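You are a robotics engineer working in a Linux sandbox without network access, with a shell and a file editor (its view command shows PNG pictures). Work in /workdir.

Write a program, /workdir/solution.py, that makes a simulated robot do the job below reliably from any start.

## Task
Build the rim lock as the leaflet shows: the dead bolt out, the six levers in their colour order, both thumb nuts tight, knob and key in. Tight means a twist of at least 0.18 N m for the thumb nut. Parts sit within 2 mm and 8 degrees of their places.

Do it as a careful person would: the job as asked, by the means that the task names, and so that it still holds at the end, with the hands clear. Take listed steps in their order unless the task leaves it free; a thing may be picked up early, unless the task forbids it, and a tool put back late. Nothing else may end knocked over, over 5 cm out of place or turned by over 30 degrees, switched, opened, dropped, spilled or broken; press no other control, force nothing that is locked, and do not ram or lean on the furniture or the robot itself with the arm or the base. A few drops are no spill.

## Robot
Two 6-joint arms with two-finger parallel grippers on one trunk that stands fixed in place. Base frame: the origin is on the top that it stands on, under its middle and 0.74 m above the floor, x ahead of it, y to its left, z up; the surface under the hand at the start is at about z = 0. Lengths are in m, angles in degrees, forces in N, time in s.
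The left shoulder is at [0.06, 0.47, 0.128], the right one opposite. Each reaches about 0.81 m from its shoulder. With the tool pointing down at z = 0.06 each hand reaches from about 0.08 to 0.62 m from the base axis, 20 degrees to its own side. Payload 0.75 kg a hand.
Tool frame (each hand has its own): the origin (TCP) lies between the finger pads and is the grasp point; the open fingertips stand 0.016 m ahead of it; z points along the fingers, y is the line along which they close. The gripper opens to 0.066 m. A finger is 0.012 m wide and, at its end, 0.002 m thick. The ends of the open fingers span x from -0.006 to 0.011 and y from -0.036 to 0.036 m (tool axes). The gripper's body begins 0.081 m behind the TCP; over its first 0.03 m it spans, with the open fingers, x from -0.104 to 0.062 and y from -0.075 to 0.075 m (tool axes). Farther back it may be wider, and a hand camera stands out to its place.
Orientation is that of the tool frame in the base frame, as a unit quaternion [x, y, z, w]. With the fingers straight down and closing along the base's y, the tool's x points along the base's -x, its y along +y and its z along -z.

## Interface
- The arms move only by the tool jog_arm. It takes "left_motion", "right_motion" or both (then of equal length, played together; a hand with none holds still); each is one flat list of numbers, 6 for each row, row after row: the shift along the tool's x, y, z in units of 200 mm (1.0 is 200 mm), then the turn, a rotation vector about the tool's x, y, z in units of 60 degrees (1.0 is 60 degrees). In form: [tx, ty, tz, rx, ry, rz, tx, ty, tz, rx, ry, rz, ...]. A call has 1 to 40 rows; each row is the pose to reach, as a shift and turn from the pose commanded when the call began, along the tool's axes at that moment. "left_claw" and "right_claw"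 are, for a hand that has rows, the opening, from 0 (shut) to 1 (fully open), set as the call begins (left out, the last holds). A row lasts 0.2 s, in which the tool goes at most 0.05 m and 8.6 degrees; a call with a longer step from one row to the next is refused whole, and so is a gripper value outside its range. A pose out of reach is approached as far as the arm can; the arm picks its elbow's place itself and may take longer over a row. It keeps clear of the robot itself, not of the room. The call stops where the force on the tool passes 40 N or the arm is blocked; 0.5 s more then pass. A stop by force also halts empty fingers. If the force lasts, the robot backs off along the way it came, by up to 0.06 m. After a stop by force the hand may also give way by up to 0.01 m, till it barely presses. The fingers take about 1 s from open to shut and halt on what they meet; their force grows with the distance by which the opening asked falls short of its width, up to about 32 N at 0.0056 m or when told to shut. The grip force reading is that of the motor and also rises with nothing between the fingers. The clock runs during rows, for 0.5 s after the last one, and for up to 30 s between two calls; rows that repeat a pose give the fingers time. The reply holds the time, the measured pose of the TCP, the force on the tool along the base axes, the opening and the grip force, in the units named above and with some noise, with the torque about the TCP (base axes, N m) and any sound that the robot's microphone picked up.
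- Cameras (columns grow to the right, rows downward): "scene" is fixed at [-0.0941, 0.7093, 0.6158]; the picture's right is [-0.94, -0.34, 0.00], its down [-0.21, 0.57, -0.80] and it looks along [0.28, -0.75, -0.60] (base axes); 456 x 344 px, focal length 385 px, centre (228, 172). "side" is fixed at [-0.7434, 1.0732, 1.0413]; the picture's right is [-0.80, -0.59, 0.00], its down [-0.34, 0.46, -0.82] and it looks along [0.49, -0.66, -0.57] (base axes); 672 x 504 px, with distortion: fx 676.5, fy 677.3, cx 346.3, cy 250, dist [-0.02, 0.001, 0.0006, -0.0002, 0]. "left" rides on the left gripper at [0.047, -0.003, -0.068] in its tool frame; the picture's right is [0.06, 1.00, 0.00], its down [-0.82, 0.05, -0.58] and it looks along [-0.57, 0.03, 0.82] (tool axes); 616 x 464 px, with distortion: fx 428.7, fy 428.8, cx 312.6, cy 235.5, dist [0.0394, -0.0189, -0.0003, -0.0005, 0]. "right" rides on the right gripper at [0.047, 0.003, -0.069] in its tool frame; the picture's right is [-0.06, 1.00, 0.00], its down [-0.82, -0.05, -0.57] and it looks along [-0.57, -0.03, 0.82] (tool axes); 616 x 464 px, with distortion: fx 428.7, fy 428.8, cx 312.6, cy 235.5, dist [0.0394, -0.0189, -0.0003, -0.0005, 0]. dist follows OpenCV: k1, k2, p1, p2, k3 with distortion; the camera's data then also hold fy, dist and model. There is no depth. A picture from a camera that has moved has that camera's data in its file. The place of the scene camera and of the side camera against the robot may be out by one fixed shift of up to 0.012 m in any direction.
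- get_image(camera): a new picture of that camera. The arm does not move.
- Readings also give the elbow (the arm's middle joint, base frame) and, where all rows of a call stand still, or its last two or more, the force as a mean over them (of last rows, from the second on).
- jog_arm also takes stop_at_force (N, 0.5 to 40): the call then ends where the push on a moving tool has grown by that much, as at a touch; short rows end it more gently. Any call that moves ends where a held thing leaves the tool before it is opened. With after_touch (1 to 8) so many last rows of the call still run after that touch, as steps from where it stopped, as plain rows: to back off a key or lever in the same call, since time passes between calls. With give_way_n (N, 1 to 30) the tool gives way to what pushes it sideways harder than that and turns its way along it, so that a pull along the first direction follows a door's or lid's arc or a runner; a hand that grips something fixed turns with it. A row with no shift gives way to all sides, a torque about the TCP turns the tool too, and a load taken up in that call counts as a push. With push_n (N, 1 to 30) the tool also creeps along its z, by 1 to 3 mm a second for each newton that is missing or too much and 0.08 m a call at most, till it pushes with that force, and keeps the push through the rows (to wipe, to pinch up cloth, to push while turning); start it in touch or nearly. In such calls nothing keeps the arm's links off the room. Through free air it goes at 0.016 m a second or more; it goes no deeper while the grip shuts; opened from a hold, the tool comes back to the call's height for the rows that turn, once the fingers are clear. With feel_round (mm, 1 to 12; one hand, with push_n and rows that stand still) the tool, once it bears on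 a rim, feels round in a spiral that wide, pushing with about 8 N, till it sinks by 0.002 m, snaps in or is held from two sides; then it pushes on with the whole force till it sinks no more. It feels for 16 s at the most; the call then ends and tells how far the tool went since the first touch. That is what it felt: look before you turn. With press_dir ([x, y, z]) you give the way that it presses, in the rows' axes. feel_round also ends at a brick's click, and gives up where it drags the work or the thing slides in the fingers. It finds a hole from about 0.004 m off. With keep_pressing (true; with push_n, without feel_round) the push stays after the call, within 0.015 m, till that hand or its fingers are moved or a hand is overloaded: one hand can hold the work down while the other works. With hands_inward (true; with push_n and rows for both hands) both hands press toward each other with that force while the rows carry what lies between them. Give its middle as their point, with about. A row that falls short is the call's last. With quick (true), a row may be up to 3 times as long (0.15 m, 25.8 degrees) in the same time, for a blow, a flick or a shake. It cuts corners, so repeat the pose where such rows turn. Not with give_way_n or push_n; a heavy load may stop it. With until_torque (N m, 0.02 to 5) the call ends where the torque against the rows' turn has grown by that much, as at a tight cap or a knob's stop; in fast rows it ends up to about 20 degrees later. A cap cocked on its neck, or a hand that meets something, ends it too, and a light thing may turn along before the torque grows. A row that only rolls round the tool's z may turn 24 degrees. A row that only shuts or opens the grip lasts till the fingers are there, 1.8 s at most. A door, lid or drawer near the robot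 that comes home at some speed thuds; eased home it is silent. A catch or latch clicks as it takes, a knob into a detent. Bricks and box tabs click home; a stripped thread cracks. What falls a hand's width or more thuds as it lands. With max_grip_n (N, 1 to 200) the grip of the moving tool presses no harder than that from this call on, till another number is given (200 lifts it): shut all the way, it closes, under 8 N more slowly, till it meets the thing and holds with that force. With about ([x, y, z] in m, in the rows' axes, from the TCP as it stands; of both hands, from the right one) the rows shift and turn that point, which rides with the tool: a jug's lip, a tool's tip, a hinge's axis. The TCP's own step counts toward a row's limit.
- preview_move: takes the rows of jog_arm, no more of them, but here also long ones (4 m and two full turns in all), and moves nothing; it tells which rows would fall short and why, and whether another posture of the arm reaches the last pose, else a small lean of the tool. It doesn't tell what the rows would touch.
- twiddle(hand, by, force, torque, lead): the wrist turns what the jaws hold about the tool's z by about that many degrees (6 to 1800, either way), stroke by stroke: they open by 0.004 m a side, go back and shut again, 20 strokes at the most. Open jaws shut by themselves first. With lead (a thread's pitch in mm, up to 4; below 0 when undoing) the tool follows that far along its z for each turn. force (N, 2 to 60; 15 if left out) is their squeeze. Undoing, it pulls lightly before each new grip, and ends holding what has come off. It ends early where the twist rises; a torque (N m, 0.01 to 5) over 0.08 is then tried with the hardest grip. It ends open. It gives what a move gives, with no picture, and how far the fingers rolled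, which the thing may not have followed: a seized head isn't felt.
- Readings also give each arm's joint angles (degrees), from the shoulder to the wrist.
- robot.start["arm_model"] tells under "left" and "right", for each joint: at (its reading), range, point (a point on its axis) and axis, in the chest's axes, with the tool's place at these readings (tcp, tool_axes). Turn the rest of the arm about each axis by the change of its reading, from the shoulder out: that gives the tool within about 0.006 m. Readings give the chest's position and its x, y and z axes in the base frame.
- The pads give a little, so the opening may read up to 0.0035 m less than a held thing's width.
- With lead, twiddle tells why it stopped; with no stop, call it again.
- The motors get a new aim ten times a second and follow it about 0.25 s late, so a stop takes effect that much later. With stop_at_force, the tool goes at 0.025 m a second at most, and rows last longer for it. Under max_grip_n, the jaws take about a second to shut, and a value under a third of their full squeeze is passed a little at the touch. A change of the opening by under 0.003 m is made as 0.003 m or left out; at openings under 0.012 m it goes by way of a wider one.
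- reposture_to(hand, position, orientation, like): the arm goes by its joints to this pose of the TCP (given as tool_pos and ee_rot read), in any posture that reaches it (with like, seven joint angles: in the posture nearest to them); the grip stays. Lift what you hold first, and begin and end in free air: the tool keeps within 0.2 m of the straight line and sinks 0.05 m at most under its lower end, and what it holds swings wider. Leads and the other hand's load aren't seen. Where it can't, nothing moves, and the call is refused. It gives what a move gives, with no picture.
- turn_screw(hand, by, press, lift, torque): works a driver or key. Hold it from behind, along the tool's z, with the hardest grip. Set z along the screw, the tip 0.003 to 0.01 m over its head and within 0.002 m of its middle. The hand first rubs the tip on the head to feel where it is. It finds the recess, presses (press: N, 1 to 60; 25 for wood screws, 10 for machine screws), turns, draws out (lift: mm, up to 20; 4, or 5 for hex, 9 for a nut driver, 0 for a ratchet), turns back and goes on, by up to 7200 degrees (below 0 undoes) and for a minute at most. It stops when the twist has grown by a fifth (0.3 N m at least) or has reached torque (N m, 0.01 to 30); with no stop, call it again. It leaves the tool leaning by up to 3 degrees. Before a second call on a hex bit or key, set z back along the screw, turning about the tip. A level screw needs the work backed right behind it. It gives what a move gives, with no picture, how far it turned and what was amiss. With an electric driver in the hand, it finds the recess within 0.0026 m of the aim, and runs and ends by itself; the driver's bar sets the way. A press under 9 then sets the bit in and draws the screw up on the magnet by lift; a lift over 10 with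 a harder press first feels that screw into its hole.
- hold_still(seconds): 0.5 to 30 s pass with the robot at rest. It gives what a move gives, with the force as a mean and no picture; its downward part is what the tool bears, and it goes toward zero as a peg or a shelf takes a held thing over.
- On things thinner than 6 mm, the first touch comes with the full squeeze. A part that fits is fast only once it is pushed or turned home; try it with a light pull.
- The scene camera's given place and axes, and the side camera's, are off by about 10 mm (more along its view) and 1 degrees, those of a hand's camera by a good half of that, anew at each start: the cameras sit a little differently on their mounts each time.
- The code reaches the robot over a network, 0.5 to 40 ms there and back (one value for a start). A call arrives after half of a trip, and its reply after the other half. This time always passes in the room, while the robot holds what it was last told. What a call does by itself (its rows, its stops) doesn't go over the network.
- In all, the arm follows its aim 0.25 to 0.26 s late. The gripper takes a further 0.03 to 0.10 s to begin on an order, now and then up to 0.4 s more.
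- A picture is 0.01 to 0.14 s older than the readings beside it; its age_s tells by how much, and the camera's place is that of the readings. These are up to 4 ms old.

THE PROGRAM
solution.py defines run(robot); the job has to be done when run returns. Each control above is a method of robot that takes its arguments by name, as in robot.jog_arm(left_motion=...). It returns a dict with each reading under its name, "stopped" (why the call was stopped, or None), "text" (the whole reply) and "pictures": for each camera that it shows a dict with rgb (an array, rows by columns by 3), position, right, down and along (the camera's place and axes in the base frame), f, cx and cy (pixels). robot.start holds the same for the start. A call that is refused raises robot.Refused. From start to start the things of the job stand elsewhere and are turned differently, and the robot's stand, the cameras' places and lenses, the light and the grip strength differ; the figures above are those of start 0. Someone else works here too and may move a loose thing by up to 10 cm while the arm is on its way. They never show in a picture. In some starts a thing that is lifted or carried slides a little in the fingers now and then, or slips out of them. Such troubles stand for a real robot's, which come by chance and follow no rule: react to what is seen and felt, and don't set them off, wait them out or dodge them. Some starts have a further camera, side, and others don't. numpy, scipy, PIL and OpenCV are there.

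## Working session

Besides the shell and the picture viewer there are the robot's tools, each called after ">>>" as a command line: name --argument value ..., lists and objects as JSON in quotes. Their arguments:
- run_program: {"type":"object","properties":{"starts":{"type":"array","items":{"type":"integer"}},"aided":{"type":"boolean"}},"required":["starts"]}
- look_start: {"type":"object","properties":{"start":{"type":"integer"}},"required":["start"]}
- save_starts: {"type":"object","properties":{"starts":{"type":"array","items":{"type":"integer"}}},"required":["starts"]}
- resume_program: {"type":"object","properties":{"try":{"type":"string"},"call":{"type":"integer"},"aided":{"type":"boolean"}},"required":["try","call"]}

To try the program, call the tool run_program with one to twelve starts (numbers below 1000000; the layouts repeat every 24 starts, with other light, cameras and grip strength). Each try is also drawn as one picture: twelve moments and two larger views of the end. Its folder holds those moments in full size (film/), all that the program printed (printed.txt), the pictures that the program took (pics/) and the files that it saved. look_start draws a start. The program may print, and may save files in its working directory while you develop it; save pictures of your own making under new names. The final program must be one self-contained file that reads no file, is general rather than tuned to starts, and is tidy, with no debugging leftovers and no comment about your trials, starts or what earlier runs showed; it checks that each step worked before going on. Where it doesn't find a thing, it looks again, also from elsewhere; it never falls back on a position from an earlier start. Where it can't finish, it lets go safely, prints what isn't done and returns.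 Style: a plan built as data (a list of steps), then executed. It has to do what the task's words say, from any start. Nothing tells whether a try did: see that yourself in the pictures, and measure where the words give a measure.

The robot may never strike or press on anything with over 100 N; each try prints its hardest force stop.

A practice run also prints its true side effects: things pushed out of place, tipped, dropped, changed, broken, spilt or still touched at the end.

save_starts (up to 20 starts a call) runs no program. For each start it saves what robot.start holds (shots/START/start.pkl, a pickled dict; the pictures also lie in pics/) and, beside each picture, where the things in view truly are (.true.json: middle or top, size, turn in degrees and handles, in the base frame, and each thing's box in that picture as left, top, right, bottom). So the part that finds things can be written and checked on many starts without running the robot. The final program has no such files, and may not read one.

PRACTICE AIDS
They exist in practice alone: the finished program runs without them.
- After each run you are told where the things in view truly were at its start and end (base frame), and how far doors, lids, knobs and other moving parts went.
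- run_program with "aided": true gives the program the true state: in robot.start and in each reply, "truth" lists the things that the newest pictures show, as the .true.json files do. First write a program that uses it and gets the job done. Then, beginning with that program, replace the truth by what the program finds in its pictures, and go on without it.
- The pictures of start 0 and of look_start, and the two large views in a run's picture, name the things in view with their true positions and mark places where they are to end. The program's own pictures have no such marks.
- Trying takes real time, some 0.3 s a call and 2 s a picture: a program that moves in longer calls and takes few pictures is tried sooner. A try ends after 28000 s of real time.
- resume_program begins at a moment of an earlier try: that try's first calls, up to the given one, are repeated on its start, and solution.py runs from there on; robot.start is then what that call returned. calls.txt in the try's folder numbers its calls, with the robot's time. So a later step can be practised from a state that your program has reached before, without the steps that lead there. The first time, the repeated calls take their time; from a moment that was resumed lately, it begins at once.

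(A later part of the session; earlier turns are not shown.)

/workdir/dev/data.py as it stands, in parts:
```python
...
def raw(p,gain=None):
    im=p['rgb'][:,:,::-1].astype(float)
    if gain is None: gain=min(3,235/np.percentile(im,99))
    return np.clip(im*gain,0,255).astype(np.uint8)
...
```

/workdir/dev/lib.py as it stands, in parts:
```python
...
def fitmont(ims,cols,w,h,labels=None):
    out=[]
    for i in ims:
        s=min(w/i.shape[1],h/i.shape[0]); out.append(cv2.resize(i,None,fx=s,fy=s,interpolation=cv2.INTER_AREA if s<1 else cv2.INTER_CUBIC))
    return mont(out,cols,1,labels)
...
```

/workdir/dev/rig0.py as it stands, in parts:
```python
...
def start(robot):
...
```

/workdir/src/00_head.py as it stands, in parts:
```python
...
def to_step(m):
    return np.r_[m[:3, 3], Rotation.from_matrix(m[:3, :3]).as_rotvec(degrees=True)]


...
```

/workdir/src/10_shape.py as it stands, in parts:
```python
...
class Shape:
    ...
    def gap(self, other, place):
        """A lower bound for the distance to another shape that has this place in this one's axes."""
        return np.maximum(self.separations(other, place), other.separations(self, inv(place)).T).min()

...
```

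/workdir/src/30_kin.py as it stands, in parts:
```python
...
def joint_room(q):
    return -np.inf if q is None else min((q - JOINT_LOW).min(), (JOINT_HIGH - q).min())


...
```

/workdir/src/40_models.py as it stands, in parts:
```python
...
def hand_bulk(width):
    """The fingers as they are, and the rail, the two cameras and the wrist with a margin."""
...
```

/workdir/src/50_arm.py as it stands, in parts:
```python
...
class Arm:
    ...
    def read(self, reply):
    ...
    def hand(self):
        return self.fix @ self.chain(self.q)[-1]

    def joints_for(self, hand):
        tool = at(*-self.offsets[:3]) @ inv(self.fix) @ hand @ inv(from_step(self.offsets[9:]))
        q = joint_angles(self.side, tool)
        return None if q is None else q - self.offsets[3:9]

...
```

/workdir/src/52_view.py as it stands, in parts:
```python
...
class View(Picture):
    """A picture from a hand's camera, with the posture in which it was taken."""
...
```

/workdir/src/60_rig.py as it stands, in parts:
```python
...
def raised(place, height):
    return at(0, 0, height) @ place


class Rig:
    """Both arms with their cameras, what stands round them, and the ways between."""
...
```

>>> run_program --starts '[1,4,6,9,12,13,16,17,19,20,22,23]' --aided true

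```text
start 1: the program crashed; ended at 60 s after 33 calls; force stops 0; side effects: none; picture: runs/013_start1/film.png
truly, at the start (base frame, m): dead bolt middle [0.043, -0.191, 0.031], turned -94.0 degrees; red-marked lever middle [0.062, 0.211, 0.021], turned -91.0 degrees; white-marked lever middle [0.006, 0.31, 0.021], turned -91.0 degrees; blue-marked lever middle [0.12, 0.209, 0.021], turned -91.0 degrees; black-marked lever middle [0.064, 0.309, 0.021], turned -91.0 degrees; green-marked lever middle [0.004, 0.212, 0.021], turned -91.0 degrees; purple-marked lever middle [0.122, 0.307, 0.021], turned -91.0 degrees; packing washer middle [0.155, -0.295, 0.022], turned -94.0 degrees; key bush middle [0.37, -0.261, 0.005], turned 47.0 degrees; latch bolt middle [0.099, -0.195, 0.029], turned -94.0 degrees; knob follower middle [0.189, -0.377, 0.012], turned 152.0 degrees; latch spring middle [0.037, -0.297, 0.016], turned 176.0 degrees; rim lock cover middle [0.286, 0.214, 0.03], turned -109.0 degrees; door knob middle [0.092, -0.323, 0.025], turned 143.0 degrees; pipe key middle [0.159, -0.228, 0.042], turned -94.0 degrees; thumb nut middle [0.418, -0.254, 0.007], turned 127.0 degrees
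truly, at the end (base frame, m): dead bolt middle [0.043, -0.191, 0.031], turned -94.0 degrees; red-marked lever middle [0.062, 0.211, 0.021], turned -91.0 degrees; white-marked lever middle [0.006, 0.31, 0.021], turned -91.0 degrees; blue-marked lever middle [0.12, 0.209, 0.021], turned -91.0 degrees; black-marked lever middle [0.064, 0.309, 0.021], turned -91.0 degrees; green-marked lever middle [0.004, 0.212, 0.021], turned -91.0 degrees; purple-marked lever middle [0.122, 0.307, 0.021], turned -91.0 degrees; packing washer middle [0.155, -0.295, 0.022], turned -94.0 degrees; key bush middle [0.37, -0.261, 0.005], turned 47.0 degrees; latch bolt middle [0.099, -0.195, 0.029], turned -94.0 degrees; knob follower middle [0.189, -0.377, 0.012], turned 152.0 degrees; latch spring middle [0.037, -0.297, 0.016], turned 176.0 degrees; rim lock cover middle [0.286, 0.214, 0.03], turned -109.0 degrees; door knob middle [0.092, -0.323, 0.025], turned 143.0 degrees; pipe key middle [0.159, -0.228, 0.042], turned -94.0 degrees; thumb nut middle [0.418, -0.254, 0.007], turned 127.0 degrees
Traceback (most recent call last):
  File "solution.py", line 1042, in run
    view=rig.look((x,y*sg,0),d,[arm],[az*sg],[pitch])
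  File "solution.py", line 1012, in look
    self.travel(arm, hand, None if arm.held else FULL_OPENING)
    ~~~~~~~~~~~^^^^^^^^^^^^^^^^^^^^^^^^^^^^^^^^^^^^^^^^^^^^^^^
  File "solution.py", line 982, in travel
    self.park(self.other(arm))
    ~~~~~~~~~^^^^^^^^^^^^^^^^^
  File "solution.py", line 992, in park
    self.travel(arm, PARK[arm.side])
    ~~~~~~~~~~~^^^^^^^^^^^^^^^^^^^^^
  File "solution.py", line 986, in travel
    raise Snag("there is no free way for the " + arm.side + " hand")
<run_path>.Snag: there is no free way for the left hand

start 4: the program crashed; ended at 60 s after 33 calls; force stops 0; side effects: none; picture: runs/013_start4/film.png
truly, at the start (base frame, m): dead bolt middle [0.03, -0.191, 0.031], turned -93.0 degrees; red-marked lever middle [0.115, 0.219, 0.021], turned -88.0 degrees; white-marked lever middle [0.053, 0.315, 0.021], turned -88.0 degrees; blue-marked lever middle [0.172, 0.221, 0.021], turned -88.0 degrees; black-marked lever middle [0.111, 0.317, 0.021], turned -88.0 degrees; green-marked lever middle [0.057, 0.217, 0.021], turned -88.0 degrees; purple-marked lever middle [0.169, 0.319, 0.021], turned -88.0 degrees; packing washer middle [0.143, -0.295, 0.022], turned -93.0 degrees; key bush middle [0.261, -0.334, 0.007], turned 177.0 degrees; latch bolt middle [0.086, -0.195, 0.029], turned -93.0 degrees; knob follower middle [0.287, -0.394, 0.012], turned 94.0 degrees; latch spring middle [0.025, -0.297, 0.016], turned 177.0 degrees; rim lock cover middle [0.292, 0.216, 0.03], turned -90.0 degrees; door knob middle [0.204, -0.234, 0.034], turned 15.0 degrees; pipe key middle [0.146, -0.228, 0.042], turned -93.0 degrees; thumb nut middle [0.22, -0.428, 0.007], turned 68.0 degrees
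truly, at the end (base frame, m): dead bolt middle [0.03, -0.191, 0.031], turned -93.0 degrees; red-marked lever middle [0.115, 0.219, 0.021], turned -88.0 degrees; white-marked lever middle [0.053, 0.315, 0.021], turned -88.0 degrees; blue-marked lever middle [0.172, 0.221, 0.021], turned -88.0 degrees; black-marked lever middle [0.111, 0.317, 0.021], turned -88.0 degrees; green-marked lever middle [0.057, 0.217, 0.021], turned -88.0 degrees; purple-marked lever middle [0.169, 0.319, 0.021], turned -88.0 degrees; packing washer middle [0.143, -0.295, 0.022], turned -93.0 degrees; key bush middle [0.261, -0.334, 0.007], turned 177.0 degrees; latch bolt middle [0.086, -0.195, 0.029], turned -93.0 degrees; knob follower middle [0.287, -0.394, 0.012], turned 94.0 degrees; latch spring middle [0.025, -0.297, 0.016], turned 177.0 degrees; rim lock cover middle [0.292, 0.216, 0.03], turned -90.0 degrees; door knob middle [0.204, -0.234, 0.034], turned 15.0 degrees; pipe key middle [0.146, -0.228, 0.042], turned -93.0 degrees; thumb nut middle [0.22, -0.428, 0.007], turned 68.0 degrees
Traceback (most recent call last):
  File "solution.py", line 1042, in run
    view=rig.look((x,y*sg,0),d,[arm],[az*sg],[pitch])
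  File "solution.py", line 1012, in look
    self.travel(arm, hand, None if arm.held else FULL_OPENING)
    ~~~~~~~~~~~^^^^^^^^^^^^^^^^^^^^^^^^^^^^^^^^^^^^^^^^^^^^^^^
  File "solution.py", line 982, in travel
    self.park(self.other(arm))
    ~~~~~~~~~^^^^^^^^^^^^^^^^^
  File "solution.py", line 992, in park
    self.travel(arm, PARK[arm.side])
    ~~~~~~~~~~~^^^^^^^^^^^^^^^^^^^^^
  File "solution.py", line 986, in travel
    raise Snag("there is no free way for the " + arm.side + " hand")
<run_path>.Snag: there is no free way for the left hand

start 6: the program ran to its end; ended at 122 s after 65 calls; force stops 0; side effects: none; picture: runs/013_start6/film.png
truly, at the start (base frame, m): dead bolt middle [0.032, -0.2, 0.031], turned -89.0 degrees; red-marked lever middle [0.082, 0.199, 0.021], turned -102.0 degrees; white-marked lever middle [0.046, 0.307, 0.021], turned -102.0 degrees; blue-marked lever middle [0.139, 0.187, 0.021], turned -102.0 degrees; black-marked lever middle [0.103, 0.295, 0.021], turned -102.0 degrees; green-marked lever middle [0.025, 0.211, 0.021], turned -102.0 degrees; purple-marked lever middle [0.16, 0.283, 0.021], turned -102.0 degrees; packing washer middle [0.151, -0.296, 0.022], turned -89.0 degrees; key bush middle [0.314, 0.034, 0.005], turned -163.0 degrees; latch bolt middle [0.088, -0.2, 0.029], turned -89.0 degrees; knob follower middle [0.171, -0.373, 0.008], turned -177.0 degrees; latch spring middle [0.033, -0.306, 0.016], turned -179.0 degrees; rim lock cover middle [0.293, 0.213, 0.03], turned -73.0 degrees; door knob middle [0.36, -0.302, 0.034], turned 119.0 degrees; pipe key middle [0.15, -0.229, 0.042], turned -89.0 degrees; thumb nut middle [0.262, -0.011, 0.007], turned -114.0 degrees
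truly, at the end (base frame, m): dead bolt middle [0.032, -0.2, 0.031], turned -89.0 degrees; red-marked lever middle [0.082, 0.199, 0.021], turned -102.0 degrees; white-marked lever middle [0.046, 0.307, 0.021], turned -102.0 degrees; blue-marked lever middle [0.139, 0.187, 0.021], turned -102.0 degrees; black-marked lever middle [0.103, 0.295, 0.021], turned -102.0 degrees; green-marked lever middle [0.025, 0.211, 0.021], turned -102.0 degrees; purple-marked lever middle [0.16, 0.283, 0.021], turned -102.0 degrees; packing washer middle [0.151, -0.296, 0.022], turned -89.0 degrees; key bush middle [0.314, 0.034, 0.005], turned -163.0 degrees; latch bolt middle [0.088, -0.2, 0.029], turned -89.0 degrees; knob follower middle [0.171, -0.373, 0.008], turned -177.0 degrees; latch spring middle [0.033, -0.306, 0.016], turned -179.0 degrees; rim lock cover middle [0.293, 0.213, 0.03], turned -73.0 degrees; door knob middle [0.36, -0.302, 0.034], turned 119.0 degrees; pipe key middle [0.15, -0.229, 0.042], turned -89.0 degrees; thumb nut middle [0.262, -0.011, 0.007], turned -114.0 degrees

start 9: the program crashed; ended at 60 s after 33 calls; force stops 0; side effects: none; picture: runs/013_start9/film.png
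truly, at the start (base frame, m): dead bolt middle [0.057, -0.205, 0.031], turned -90.0 degrees; red-marked lever middle [0.106, 0.182, 0.021], turned -89.0 degrees; white-marked lever middle [0.047, 0.279, 0.021], turned -89.0 degrees; blue-marked lever middle [0.164, 0.182, 0.021], turned -89.0 degrees; black-marked lever middle [0.105, 0.279, 0.021], turned -89.0 degrees; green-marked lever middle [0.048, 0.181, 0.021], turned -89.0 degrees; purple-marked lever middle [0.163, 0.28, 0.021], turned -89.0 degrees; packing washer middle [0.175, -0.302, 0.022], turned -90.0 degrees; key bush middle [0.357, -0.279, 0.005], turned -178.0 degrees; latch bolt middle [0.113, -0.205, 0.029], turned -90.0 degrees; knob follower middle [-0.011, -0.211, 0.012], turned -64.0 degrees; latch spring middle [0.058, -0.311, 0.016], turned -180.0 degrees; rim lock cover middle [0.288, 0.239, 0.03], turned -80.0 degrees; door knob middle [0.239, -0.113, 0.013], turned -57.0 degrees; pipe key middle [0.175, -0.235, 0.042], turned -90.0 degrees; thumb nut middle [0.345, -0.007, 0.007], turned -105.0 degrees
truly, at the end (base frame, m): dead bolt middle [0.057, -0.205, 0.031], turned -90.0 degrees; red-marked lever middle [0.106, 0.182, 0.021], turned -89.0 degrees; white-marked lever middle [0.047, 0.279, 0.021], turned -89.0 degrees; blue-marked lever middle [0.164, 0.182, 0.021], turned -89.0 degrees; black-marked lever middle [0.105, 0.279, 0.021], turned -89.0 degrees; green-marked lever middle [0.048, 0.181, 0.021], turned -89.0 degrees; purple-marked lever middle [0.163, 0.28, 0.021], turned -89.0 degrees; packing washer middle [0.175, -0.302, 0.022], turned -90.0 degrees; key bush middle [0.357, -0.279, 0.005], turned -178.0 degrees; latch bolt middle [0.113, -0.205, 0.029],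 turned -90.0 degrees; knob follower middle [-0.011, -0.211, 0.012], turned -64.0 degrees; latch spring middle [0.058, -0.311, 0.016], turned -180.0 degrees; rim lock cover middle [0.288, 0.239, 0.03], turned -80.0 degrees; door knob middle [0.239, -0.113, 0.013], turned -57.0 degrees; pipe key middle [0.175, -0.235, 0.042], turned -90.0 degrees; thumb nut middle [0.345, -0.007, 0.007], turned -105.0 degrees
Traceback (most recent call last):
  File "solution.py", line 1042, in run
    view=rig.look((x,y*sg,0),d,[arm],[az*sg],[pitch])
  File "solution.py", line 1012, in look
    self.travel(arm, hand, None if arm.held else FULL_OPENING)
    ~~~~~~~~~~~^^^^^^^^^^^^^^^^^^^^^^^^^^^^^^^^^^^^^^^^^^^^^^^
  File "solution.py", line 982, in travel
    self.park(self.other(arm))
    ~~~~~~~~~^^^^^^^^^^^^^^^^^
  File "solution.py", line 992, in park
    self.travel(arm, PARK[arm.side])
    ~~~~~~~~~~~^^^^^^^^^^^^^^^^^^^^^
  File "solution.py", line 986, in travel
    raise Snag("there is no free way for the " + arm.side + " hand")
<run_path>.Snag: there is no free way for the left hand

start 12: the program ran to its end; ended at 123 s after 65 calls; force stops 0; side effects: none; picture: runs/013_start12/film.png
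truly, at the start (base frame, m): dead bolt middle [0.037, -0.198, 0.031], turned -91.0 degrees; red-marked lever middle [0.074, 0.185, 0.021], turned -86.0 degrees; white-marked lever middle [0.009, 0.279, 0.021], turned -86.0 degrees; blue-marked lever middle [0.132, 0.19, 0.021], turned -86.0 degrees; black-marked lever middle [0.067, 0.283, 0.021], turned -86.0 degrees; green-marked lever middle [0.016, 0.181, 0.021], turned -86.0 degrees; purple-marked lever middle [0.125, 0.287, 0.021], turned -86.0 degrees; packing washer middle [0.153, -0.296, 0.022], turned -91.0 degrees; key bush middle [0.255, -0.151, 0.007], turned 29.0 degrees; latch bolt middle [0.093, -0.199, 0.029], turned -91.0 degrees; knob follower middle [-0.028, -0.155, 0.008], turned -80.0 degrees; latch spring middle [0.036, -0.304, 0.016], turned 179.0 degrees; rim lock cover middle [0.292, 0.26, 0.03], turned -115.0 degrees; door knob middle [-0.025, -0.215, 0.034], turned -70.0 degrees; pipe key middle [0.154, -0.229, 0.042], turned -91.0 degrees; thumb nut middle [0.269, -0.072, 0.007], turned 70.0 degrees
truly, at the end (base frame, m): dead bolt middle [0.037, -0.198, 0.031], turned -91.0 degrees; red-marked lever middle [0.074, 0.185, 0.021], turned -86.0 degrees; white-marked lever middle [0.009, 0.279, 0.021], turned -86.0 degrees; blue-marked lever middle [0.132, 0.19, 0.021], turned -86.0 degrees; black-marked lever middle [0.067, 0.283, 0.021], turned -86.0 degrees; green-marked lever middle [0.016, 0.181, 0.021], turned -86.0 degrees; purple-marked lever middle [0.125, 0.287, 0.021], turned -86.0 degrees; packing washer middle [0.153, -0.296, 0.022], turned -91.0 degrees; key bush middle [0.255, -0.151, 0.007], turned 29.0 degrees; latch bolt middle [0.093, -0.199, 0.029], turned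 -91.0 degrees; knob follower middle [-0.028, -0.155, 0.008], turned -80.0 degrees; latch spring middle [0.036, -0.304, 0.016], turned 179.0 degrees; rim lock cover middle [0.292, 0.26, 0.03], turned -115.0 degrees; door knob middle [-0.025, -0.215, 0.034], turned -70.0 degrees; pipe key middle [0.154, -0.229, 0.042], turned -91.0 degrees; thumb nut middle [0.269, -0.072, 0.007], turned 70.0 degrees

start 13: the program ran to its end; ended at 125 s after 65 calls; force stops 0; side effects: none; picture: runs/013_start13/film.png
truly, at the start (base frame, m): dead bolt middle [0.062, -0.213, 0.031], turned -89.0 degrees; red-marked lever middle [0.079, 0.197, 0.021], turned -96.0 degrees; white-marked lever middle [0.032, 0.3, 0.021], turned -96.0 degrees; blue-marked lever middle [0.137, 0.19, 0.021], turned -96.0 degrees; black-marked lever middle [0.09, 0.294, 0.021], turned -96.0 degrees; green-marked lever middle [0.022, 0.203, 0.021], turned -96.0 degrees; purple-marked lever middle [0.148, 0.288, 0.021], turned -96.0 degrees; packing washer middle [0.181, -0.308, 0.022], turned -89.0 degrees; key bush middle [-0.024, -0.255, 0.005], turned 68.0 degrees; latch bolt middle [0.118, -0.213, 0.029], turned -89.0 degrees; knob follower middle [0.335, -0.207, 0.012], turned -56.0 degrees; latch spring middle [0.063, -0.319, 0.016], turned -179.0 degrees; rim lock cover middle [0.306, 0.23, 0.03], turned -81.0 degrees; door knob middle [0.345, -0.333, 0.034], turned -11.0 degrees; pipe key middle [0.18, -0.241, 0.042], turned -89.0 degrees; thumb nut middle [0.299, -0.107, 0.007], turned -164.0 degrees
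truly, at the end (base frame, m): dead bolt middle [0.062, -0.213, 0.031], turned -89.0 degrees; red-marked lever middle [0.079, 0.197, 0.021], turned -96.0 degrees; white-marked lever middle [0.032, 0.3, 0.021], turned -96.0 degrees; blue-marked lever middle [0.137, 0.19, 0.021], turned -96.0 degrees; black-marked lever middle [0.09, 0.294, 0.021], turned -96.0 degrees; green-marked lever middle [0.022, 0.203, 0.021], turned -96.0 degrees; purple-marked lever middle [0.148, 0.288, 0.021], turned -96.0 degrees; packing washer middle [0.181, -0.308, 0.022], turned -89.0 degrees; key bush middle [-0.024, -0.255, 0.005], turned 68.0 degrees; latch bolt middle [0.118, -0.213, 0.029], turned -89.0 degrees; knob follower middle [0.335, -0.207, 0.012], turned -56.0 degrees; latch spring middle [0.063, -0.319, 0.016], turned -179.0 degrees; rim lock cover middle [0.306, 0.23, 0.03], turned -81.0 degrees; door knob middle [0.345, -0.333, 0.034], turned -11.0 degrees; pipe key middle [0.18, -0.241, 0.042], turned -89.0 degrees; thumb nut middle [0.299, -0.107, 0.007], turned -164.0 degrees

start 16: the program ran to its end; ended at 134 s after 71 calls; force stops 0; side effects: none; picture: runs/013_start16/film.png
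truly, at the start (base frame, m): dead bolt middle [0.234, 0.192, 0.031], turned 89.0 degrees; red-marked lever middle [0.213, -0.17, 0.021], turned 95.0 degrees; white-marked lever middle [0.28, -0.262, 0.021], turned 95.0 degrees; blue-marked lever middle [0.156, -0.175, 0.021], turned 95.0 degrees; black-marked lever middle [0.222, -0.268, 0.021], turned 95.0 degrees; green-marked lever middle [0.271, -0.165, 0.021], turned 95.0 degrees; purple-marked lever middle [0.165, -0.273, 0.021], turned 95.0 degrees; packing washer middle [0.117, 0.29, 0.022], turned 89.0 degrees; key bush middle [0.306, 0.244, 0.005], turned 166.0 degrees; latch bolt middle [0.178, 0.193, 0.029], turned 89.0 degrees; knob follower middle [0.038, 0.356, 0.012], turned -179.0 degrees; rim lock cover middle [0.016, -0.249, 0.03], turned 80.0 degrees; pipe key middle [0.116, 0.223, 0.042], turned 89.0 degrees; thumb nut middle [0.15, 0.371, 0.007], turned 24.0 degrees; thumb nut middle [0.017, 0.133, 0.019], turned -169.0 degrees; lever board middle [0.219, -0.209, 0.011], turned 95.0 degrees
truly, at the end (base frame, m): dead bolt middle [0.234, 0.192, 0.031], turned 89.0 degrees; red-marked lever middle [0.213, -0.17, 0.021], turned 95.0 degrees; white-marked lever middle [0.28, -0.262, 0.021], turned 95.0 degrees; blue-marked lever middle [0.156, -0.175, 0.021], turned 95.0 degrees; black-marked lever middle [0.222, -0.268, 0.021], turned 95.0 degrees; green-marked lever middle [0.271, -0.165, 0.021], turned 95.0 degrees; purple-marked lever middle [0.165, -0.273, 0.021], turned 95.0 degrees; packing washer middle [0.117, 0.29, 0.022], turned 89.0 degrees; key bush middle [0.306, 0.244, 0.005], turned 166.0 degrees; latch bolt middle [0.178, 0.193, 0.029], turned 89.0 degrees; knob follower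 middle [0.038, 0.356, 0.012], turned -179.0 degrees; rim lock cover middle [0.016, -0.249, 0.03], turned 80.0 degrees; door knob middle [0.022, -0.091, 0.034], turned 56.0 degrees; pipe key middle [0.116, 0.223, 0.042], turned 89.0 degrees; thumb nut middle [0.15, 0.371, 0.007], turned 24.0 degrees; thumb nut middle [0.017, 0.133, 0.019], turned -169.0 degrees

start 17: the program ran to its end; ended at 123 s after 65 calls; force stops 0; side effects: none; picture: runs/013_start17/film.png
truly, at the start (base frame, m): dead bolt middle [0.032, -0.219, 0.031], turned -90.0 degrees; red-marked lever middle [0.082, 0.199, 0.021], turned -85.0 degrees; white-marked lever middle [0.015, 0.291, 0.021], turned -85.0 degrees; blue-marked lever middle [0.14, 0.205, 0.021], turned -85.0 degrees; black-marked lever middle [0.073, 0.297, 0.021], turned -85.0 degrees; green-marked lever middle [0.025, 0.193, 0.021], turned -85.0 degrees; purple-marked lever middle [0.131, 0.302, 0.021], turned -85.0 degrees; packing washer middle [0.149, -0.316, 0.022], turned -90.0 degrees; key bush middle [0.355, -0.071, 0.005], turned -75.0 degrees; latch bolt middle [0.088, -0.22, 0.029], turned -90.0 degrees; knob follower middle [-0.037, -0.318, 0.008], turned 88.0 degrees; latch spring middle [0.032, -0.325, 0.016], turned 180.0 degrees; rim lock cover middle [0.291, 0.251, 0.03], turned -73.0 degrees; door knob middle [0.207, -0.309, 0.034], turned -161.0 degrees; pipe key middle [0.15, -0.249, 0.042], turned -90.0 degrees; thumb nut middle [0.285, -0.075, 0.007], turned -128.0 degrees
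truly, at the end (base frame, m): dead bolt middle [0.032, -0.219, 0.031], turned -90.0 degrees; red-marked lever middle [0.082, 0.199, 0.021], turned -85.0 degrees; white-marked lever middle [0.015, 0.291, 0.021], turned -85.0 degrees; blue-marked lever middle [0.14, 0.205, 0.021], turned -85.0 degrees; black-marked lever middle [0.073, 0.297, 0.021], turned -85.0 degrees; green-marked lever middle [0.025, 0.193, 0.021], turned -85.0 degrees; purple-marked lever middle [0.131, 0.302, 0.021], turned -85.0 degrees; packing washer middle [0.149, -0.316, 0.022], turned -90.0 degrees; key bush middle [0.355, -0.071, 0.005], turned -75.0 degrees; latch bolt middle [0.088, -0.22, 0.029], turned -90.0 degrees; knob follower middle [-0.037, -0.318, 0.008], turned 88.0 degrees; latch spring middle [0.032, -0.325, 0.016], turned 180.0 degrees; rim lock cover middle [0.291, 0.251, 0.03], turned -73.0 degrees; door knob middle [0.207, -0.309, 0.034], turned -161.0 degrees; pipe key middle [0.15, -0.249, 0.042], turned -90.0 degrees; thumb nut middle [0.285, -0.075, 0.007], turned -128.0 degrees

start 19: the program ran to its end; ended at 125 s after 65 calls; force stops 0; side effects: none; picture: runs/013_start19/film.png
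truly, at the start (base frame, m): dead bolt middle [0.07, -0.189, 0.031], turned -96.0 degrees; red-marked lever middle [0.099, 0.181, 0.021], turned -81.0 degrees; white-marked lever middle [0.027, 0.269, 0.021], turned -81.0 degrees; blue-marked lever middle [0.156, 0.19, 0.021], turned -81.0 degrees; black-marked lever middle [0.084, 0.278, 0.021], turned -81.0 degrees; green-marked lever middle [0.042, 0.172, 0.021], turned -81.0 degrees; purple-marked lever middle [0.141, 0.287, 0.021], turned -81.0 degrees; packing washer middle [0.177, -0.298, 0.022], turned -96.0 degrees; latch bolt middle [0.125, -0.196, 0.029], turned -96.0 degrees; knob follower middle [-0.016, -0.307, 0.008], turned 53.0 degrees; latch spring middle [0.059, -0.295, 0.016], turned 174.0 degrees; rim lock cover middle [0.288, 0.257, 0.03], turned -90.0 degrees; door knob middle [0.356, -0.262, 0.034], turned -147.0 degrees; pipe key middle [0.184, -0.231, 0.042], turned -96.0 degrees; thumb nut middle [0.292, -0.062, 0.007], turned 88.0 degrees; thumb nut middle [0.306, 0.049, 0.007], turned 11.0 degrees
truly, at the end (base frame, m): dead bolt middle [0.07, -0.189, 0.031], turned -96.0 degrees; red-marked lever middle [0.099, 0.181, 0.021], turned -81.0 degrees; white-marked lever middle [0.027, 0.269, 0.021], turned -81.0 degrees; blue-marked lever middle [0.156, 0.19, 0.021], turned -81.0 degrees; black-marked lever middle [0.084, 0.278, 0.021], turned -81.0 degrees; green-marked lever middle [0.042, 0.172, 0.021], turned -81.0 degrees; purple-marked lever middle [0.141, 0.287, 0.021], turned -81.0 degrees; packing washer middle [0.177, -0.298, 0.022], turned -96.0 degrees; latch bolt middle [0.125, -0.196, 0.029], turned -96.0 degrees; knob follower middle [-0.016, -0.307, 0.008], turned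 53.0 degrees; latch spring middle [0.059, -0.295, 0.016], turned 174.0 degrees; rim lock cover middle [0.288, 0.257, 0.03], turned -90.0 degrees; door knob middle [0.356, -0.262, 0.034], turned -147.0 degrees; pipe key middle [0.184, -0.231, 0.042], turned -96.0 degrees; thumb nut middle [0.292, -0.062, 0.007], turned 88.0 degrees; thumb nut middle [0.306, 0.049, 0.007], turned 11.0 degrees

start 20: the program ran to its end; ended at 124 s after 65 calls; force stops 0; side effects: none; picture: runs/013_start20/film.png
truly, at the start (base frame, m): dead bolt middle [0.057, -0.205, 0.031], turned -90.0 degrees; red-marked lever middle [0.088, 0.178, 0.021], turned -94.0 degrees; white-marked lever middle [0.038, 0.28, 0.021], turned -94.0 degrees; blue-marked lever middle [0.146, 0.173, 0.021], turned -94.0 degrees; black-marked lever middle [0.096, 0.275, 0.021], turned -94.0 degrees; green-marked lever middle [0.031, 0.182, 0.021], turned -94.0 degrees; purple-marked lever middle [0.154, 0.271, 0.021], turned -94.0 degrees; key bush middle [0.253, -0.374, 0.005], turned 164.0 degrees; latch bolt middle [0.113, -0.205, 0.029], turned -90.0 degrees; knob follower middle [0.208, -0.274, 0.024], turned 76.0 degrees; latch spring middle [0.057, -0.311, 0.016], turned -180.0 degrees; rim lock cover middle [0.312, 0.206, 0.03], turned -93.0 degrees; door knob middle [-0.016, -0.292, 0.034], turned -108.0 degrees; pipe key middle [0.175, -0.235, 0.042], turned -90.0 degrees; thumb nut middle [0.335, -0.37, 0.007], turned 125.0 degrees; thumb nut middle [0.245, -0.217, 0.012], turned 85.0 degrees
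truly, at the end (base frame, m): dead bolt middle [0.057, -0.205, 0.031], turned -90.0 degrees; red-marked lever middle [0.088, 0.178, 0.021], turned -94.0 degrees; white-marked lever middle [0.038, 0.28, 0.021], turned -94.0 degrees; blue-marked lever middle [0.146, 0.173, 0.021], turned -94.0 degrees; black-marked lever middle [0.096, 0.275, 0.021], turned -94.0 degrees; green-marked lever middle [0.031, 0.182, 0.021], turned -94.0 degrees; purple-marked lever middle [0.154, 0.271, 0.021], turned -94.0 degrees; packing washer middle [0.175, -0.302, 0.022], turned -90.0 degrees; key bush middle [0.253, -0.374, 0.005], turned 164.0 degrees; latch bolt middle [0.113, -0.205, 0.029], turned -90.0 degrees; knob follower middle [0.208, -0.274, 0.024], turned 76.0 degrees; latch spring middle [0.057, -0.311, 0.016], turned -180.0 degrees; rim lock cover middle [0.312, 0.206, 0.03], turned -93.0 degrees; door knob middle [-0.016, -0.292, 0.034], turned -108.0 degrees; pipe key middle [0.175, -0.235, 0.042], turned -90.0 degrees; thumb nut middle [0.335, -0.37, 0.007], turned 125.0 degrees

start 22: the program ran to its end; ended at 134 s after 71 calls; force stops 0; side effects: none; picture: runs/013_start22/film.png
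truly, at the start (base frame, m): dead bolt middle [0.274, 0.229, 0.031], turned 103.0 degrees; red-marked lever middle [0.214, -0.206, 0.021], turned 79.0 degrees; white-marked lever middle [0.253, -0.313, 0.021], turned 79.0 degrees; blue-marked lever middle [0.157, -0.195, 0.021], turned 79.0 degrees; black-marked lever middle [0.196, -0.302, 0.021], turned 79.0 degrees; green-marked lever middle [0.271, -0.217, 0.021], turned 79.0 degrees; purple-marked lever middle [0.139, -0.291, 0.021], turned 79.0 degrees; packing washer middle [0.137, 0.297, 0.022], turned 103.0 degrees; key bush middle [-0.079, -0.021, 0.005], turned 50.0 degrees; latch bolt middle [0.219, 0.217, 0.029], turned 103.0 degrees; knob follower middle [0.068, 0.275, 0.012], turned 139.0 degrees; latch spring middle [0.25, 0.332, 0.016], turned 13.0 degrees; rim lock cover middle [0.018, -0.197, 0.03], turned 82.0 degrees; door knob middle [-0.035, 0.272, 0.034], turned -150.0 degrees; pipe key middle [0.152, 0.232, 0.042], turned 103.0 degrees; thumb nut middle [0.244, 0.083, 0.007], turned -42.0 degrees
truly, at the end (base frame, m): dead bolt middle [0.274, 0.229, 0.031], turned 103.0 degrees; red-marked lever middle [0.214, -0.206, 0.021], turned 79.0 degrees; white-marked lever middle [0.253, -0.313, 0.021], turned 79.0 degrees; blue-marked lever middle [0.157, -0.195, 0.021], turned 79.0 degrees; black-marked lever middle [0.196, -0.302, 0.021], turned 79.0 degrees; green-marked lever middle [0.271, -0.217, 0.021], turned 79.0 degrees; purple-marked lever middle [0.139, -0.291, 0.021], turned 79.0 degrees; packing washer middle [0.137, 0.297, 0.022], turned 103.0 degrees; key bush middle [-0.079, -0.021, 0.005], turned 50.0 degrees; latch bolt middle [0.219, 0.217, 0.029], turned 103.0 degrees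; knob follower middle [0.068, 0.275, 0.012], turned 139.0 degrees; latch spring middle [0.25, 0.332, 0.016], turned 13.0 degrees; rim lock cover middle [0.018, -0.197, 0.03], turned 82.0 degrees; door knob middle [-0.035, 0.272, 0.034], turned -150.0 degrees; pipe key middle [0.152, 0.232, 0.042], turned 103.0 degrees; thumb nut middle [0.244, 0.083, 0.007], turned -42.0 degrees

start 23: the program ran to its end; ended at 129 s after 68 calls; force stops 0; side effects: none; picture: runs/013_start23/film.png
truly, at the start (base frame, m): dead bolt middle [0.03, -0.208, 0.031], turned -91.0 degrees; red-marked lever middle [0.084, 0.194, 0.021], turned -103.0 degrees; white-marked lever middle [0.05, 0.303, 0.021], turned -103.0 degrees; blue-marked lever middle [0.14, 0.181, 0.021], turned -103.0 degrees; black-marked lever middle [0.106, 0.29, 0.021], turned -103.0 degrees; green-marked lever middle [0.027, 0.207, 0.021], turned -103.0 degrees; purple-marked lever middle [0.163, 0.276, 0.021], turned -103.0 degrees; packing washer middle [0.146, -0.307, 0.022], turned -91.0 degrees; key bush middle [0.324, -0.168, 0.007], turned 90.0 degrees; latch bolt middle [0.086, -0.21, 0.029], turned -91.0 degrees; knob follower middle [0.238, -0.387, 0.012], turned -13.0 degrees; latch spring middle [0.029, -0.314, 0.016], turned 179.0 degrees; rim lock cover middle [0.295, 0.213, 0.03], turned -83.0 degrees; door knob middle [0.341, 0.056, 0.034], turned 146.0 degrees; pipe key middle [0.147, -0.24, 0.042], turned -91.0 degrees; thumb nut middle [0.235, -0.166, 0.007], turned 89.0 degrees
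truly, at the end (base frame, m): dead bolt middle [0.03, -0.208, 0.031], turned -91.0 degrees; red-marked lever middle [0.084, 0.194, 0.021], turned -103.0 degrees; white-marked lever middle [0.05, 0.303, 0.021], turned -103.0 degrees; blue-marked lever middle [0.14, 0.181, 0.021], turned -103.0 degrees; black-marked lever middle [0.106, 0.29, 0.021], turned -103.0 degrees; green-marked lever middle [0.027, 0.207, 0.021], turned -103.0 degrees; purple-marked lever middle [0.163, 0.276, 0.021], turned -103.0 degrees; packing washer middle [0.146, -0.307, 0.022], turned -91.0 degrees; key bush middle [0.324, -0.168, 0.007], turned 90.0 degrees; latch bolt middle [0.086, -0.21, 0.029], turned -91.0 degrees; knob follower middle [0.238, -0.387, 0.012], turned -13.0 degrees; latch spring middle [0.029, -0.314, 0.016], turned 179.0 degrees; rim lock cover middle [0.295, 0.213, 0.03], turned -83.0 degrees; door knob middle [0.341, 0.056, 0.034], turned 146.0 degrees; pipe key middle [0.147, -0.24, 0.042], turned -91.0 degrees; thumb nut middle [0.235, -0.166, 0.007], turned 89.0 degrees
```

```bash
cd /workdir; for s in 1 6 16; do cat runs/013_start$s/log.txt; done; cat >> dev/data.py <<'E'
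class FakeRobot:
    class Refused(Exception): pass
    def __init__(s,start=0): s.start=pickle.load(open(f'/workdir/shots/{start}/start.pkl','rb'))
def load(run,s):
    """a rig and its views as recorded"""
    D=pickle.load(open(glob.glob(f'/workdir/runs/{run:03d}_start{s}/pics.pkl')[0],'rb'));rig=Rig(FakeRobot());views=[]
    for a in rig.arms: a.__dict__.update(D['arms'][a.side])
    for k,p in enumerate(D['pics']):
        a=rig.arms[p['side']=='right'];a.q,a.width=p['q'],p['width'];v=View(p,a);v.number=k;v.shot=p;views.append(v)
    return rig,views,D
def truth_of(D):
    T={}
    for p in D['pics']:
        for t in p['truth'] or []:
            L=T.setdefault(t['name'],[]);c=np.array(t['centre'])*1000
            if all(np.linalg.norm(c-o['c'])>8 for o in L): L.append(dict(t,c=c))
    return T
E
python - <<'E'
exec(open('/workdir/dev/data.py').read())
rig,V,D=load(13,1);arm=rig.arms[0];print(arm.hand[:3,3],to_step(arm.hand),arm.q)
room=rig.room(arm);L=hand_bulk(66)
for h in range(0,200,20): print(h,room.gap(L,raised(arm.hand,h)),joint_room(arm.joints_for(raised(arm.hand,h))),arm.joints_for(raised(arm.hand,h)))
E
```

```text
left True
right True
left 0 0.59 [174.26 -12.77  35.64  -2.35   0.7  -90.46] 9
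left 1 0.61 [188.14  -7.08  31.22   0.17  -0.13 -89.79] 12
left 2 0.54 [186.94  -7.25  32.59  -0.22  -0.05 -89.8 ] 17
left 90 0.61 [-0.65 -0.67 -0.45  0.15  0.06  0.  ] 31
left 150 0.61 [-0.01 -0.04  0.28 -0.08  0.08  0.01] 33
left 30 0.67 [ 0.1   0.07 -0.08  0.09  0.03 -0.09] 36
left -30 0.65 [-0.17 -0.21 -0.46 -0.08  0.    0.08] 38
skip -80
skip 130
left 60 0.65 [ 0.34 -0.16  0.42 -0.1  -0.04  0.04] 41
cpu 4.906629011 real 40.68422770500183
left True
right True
left 0 0.65 [180.24   2.95  34.15  -0.52   2.82 -89.35] 10
left 1 0.62 [194.53  -9.83  31.03  -0.    -0.07 -88.78] 13
left 2 0.56 [194.26  -7.6   32.91  -0.07  -0.03 -89.9 ] 17
left 90 0.63 [-0.41 -0.56 -0.38  0.13  0.06 -0.09] 32
left 150 0.62 [-0.02 -0.1   0.28 -0.04  0.11 -0.01] 34
left 30 0.68 [ 0.11 -0.01 -0.2   0.01 -0.02  0.02] 37
left -30 0.67 [ 0.19 -0.27 -0.37 -0.05 -0.05  0.09] 39
skip -80
skip 130
left 60 0.65 [-0.15 -0.36  0.27  0.03 -0.01 -0.08] 42
right 0 0.69 [190.55 -21.97  32.92  -1.22  -1.03 -93.02] 47
right 1 0.63 [188.49  -7.42  31.87   0.18   0.06 -90.3 ] 50
right 2 0.59 [189.78  -9.07  32.2    0.05  -0.03 -90.08] 54
right 90 0.7 [-0.09 -0.08  0.48  0.05 -0.02 -0.03] 67
right 150 0.63 [-0.31 -0.01  0.21 -0.14 -0.   -0.06] 69
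right 30 0.7 [ 0.2  -0.15 -0.09  0.1  -0.06  0.14] 72
right -30 0.66 [-0.11  0.17 -0.05  0.03  0.01  0.  ] 74
skip -80
skip 130
right 60 0.67 [ 0.07 -0.13 -0.01  0.08 -0.02  0.07] 76
cpu 7.6420442 real 78.24666285514832
left True
right True
left 0 0.68 [121.4    8.99  31.59  -1.13  -1.29  89.1 ] 11
left 1 0.57 [112.94   9.61  31.1   -0.31  -0.13  88.72] 14
left 2 0.72 [111.16   8.02  32.14   0.01   0.23  89.45] 18
left 90 0.7 [-0.09 -0.05  0.02  0.08  0.01  0.05] 33
left 150 0.69 [ 0.03 -0.01  0.16  0.02 -0.02 -0.01] 35
left 30 0.68 [ 0.08 -0.23 -0.1   0.02 -0.17  0.03] 38
left -30 0.61 [-0.09  0.3  -0.44  0.01 -0.07  0.04] 40
skip -80
left 130 0.68 [ 0.15  0.11 -0.03 -0.    0.    0.02] 44
left 60 0.71 [ 0.11 -0.07 -0.03 -0.03 -0.04 -0.01] 46
right 0 0.66 [116.66   1.94  37.76   1.1    2.01  87.83] 52
right 1 0.58 [116.61  11.7   31.24  -0.01  -0.06  89.99] 55
right 2 0.67 [118.84   9.58  32.6    0.38   0.14  90.36] 59
right 90 0.67 [-0.31  0.96  0.66  0.11 -0.08  0.14] 73
right 150 0.67 [ 0.07  0.38  0.72  0.01 -0.    0.09] 75
right 30 0.74 [ 0.73  0.16  0.45  0.   -0.24  0.12] 78
right -30 0.63 [ 0.09  0.65 -0.23  0.16 -0.17 -0.11] 80
skip -80
right 130 0.66 [-0.12  0.69 -0.13  0.04 -0.   -0.09] 83
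right 60 0.71 [ 0.33  0.15  0.44  0.02 -0.1   0.06] 86
cpu 7.633933161 real 87.94960951805115
[184.04 -17.1  118.62] [ 184.04  -17.1   118.62 -145.54  -84.15  -25.02] [-80.51  44.49  43.51  10.79 106.61  42.19]
0 57.18201607902524 19.390444736767748 [-80.51  44.49  43.51  10.79 106.61  42.19]
20 57.18201607902524 15.253120398347619 [-80.51  44.98  38.78  11.12 110.75  43.19]
40 76.29318187426188 10.382626265037501 [-80.51  46.3   32.45  11.62 115.62  44.44]
60 90.03879460025402 3.5945206146169397 [-80.51  49.66  22.1   12.57 122.41  46.38]
80 93.65949243853052 -inf None
100 93.65949243853052 -inf None
120 93.65949243853052 -inf None
140 93.65949243853052 -inf None
160 93.65949243853052 -inf None
180 93.65949243853052 -inf None
```

```bash
cd /workdir; python - <<'E'
exec(open('/workdir/dev/data.py').read())
rig,V,D=load(13,20);print(len(V))
cv2.imwrite('tmp/a.png',fitmont([raw(v.shot) for v in V[:9]+V[14:23]],5,400,300,[str(v.number) for v in V[:9]+V[14:23]]))
E
```

```text
28
```

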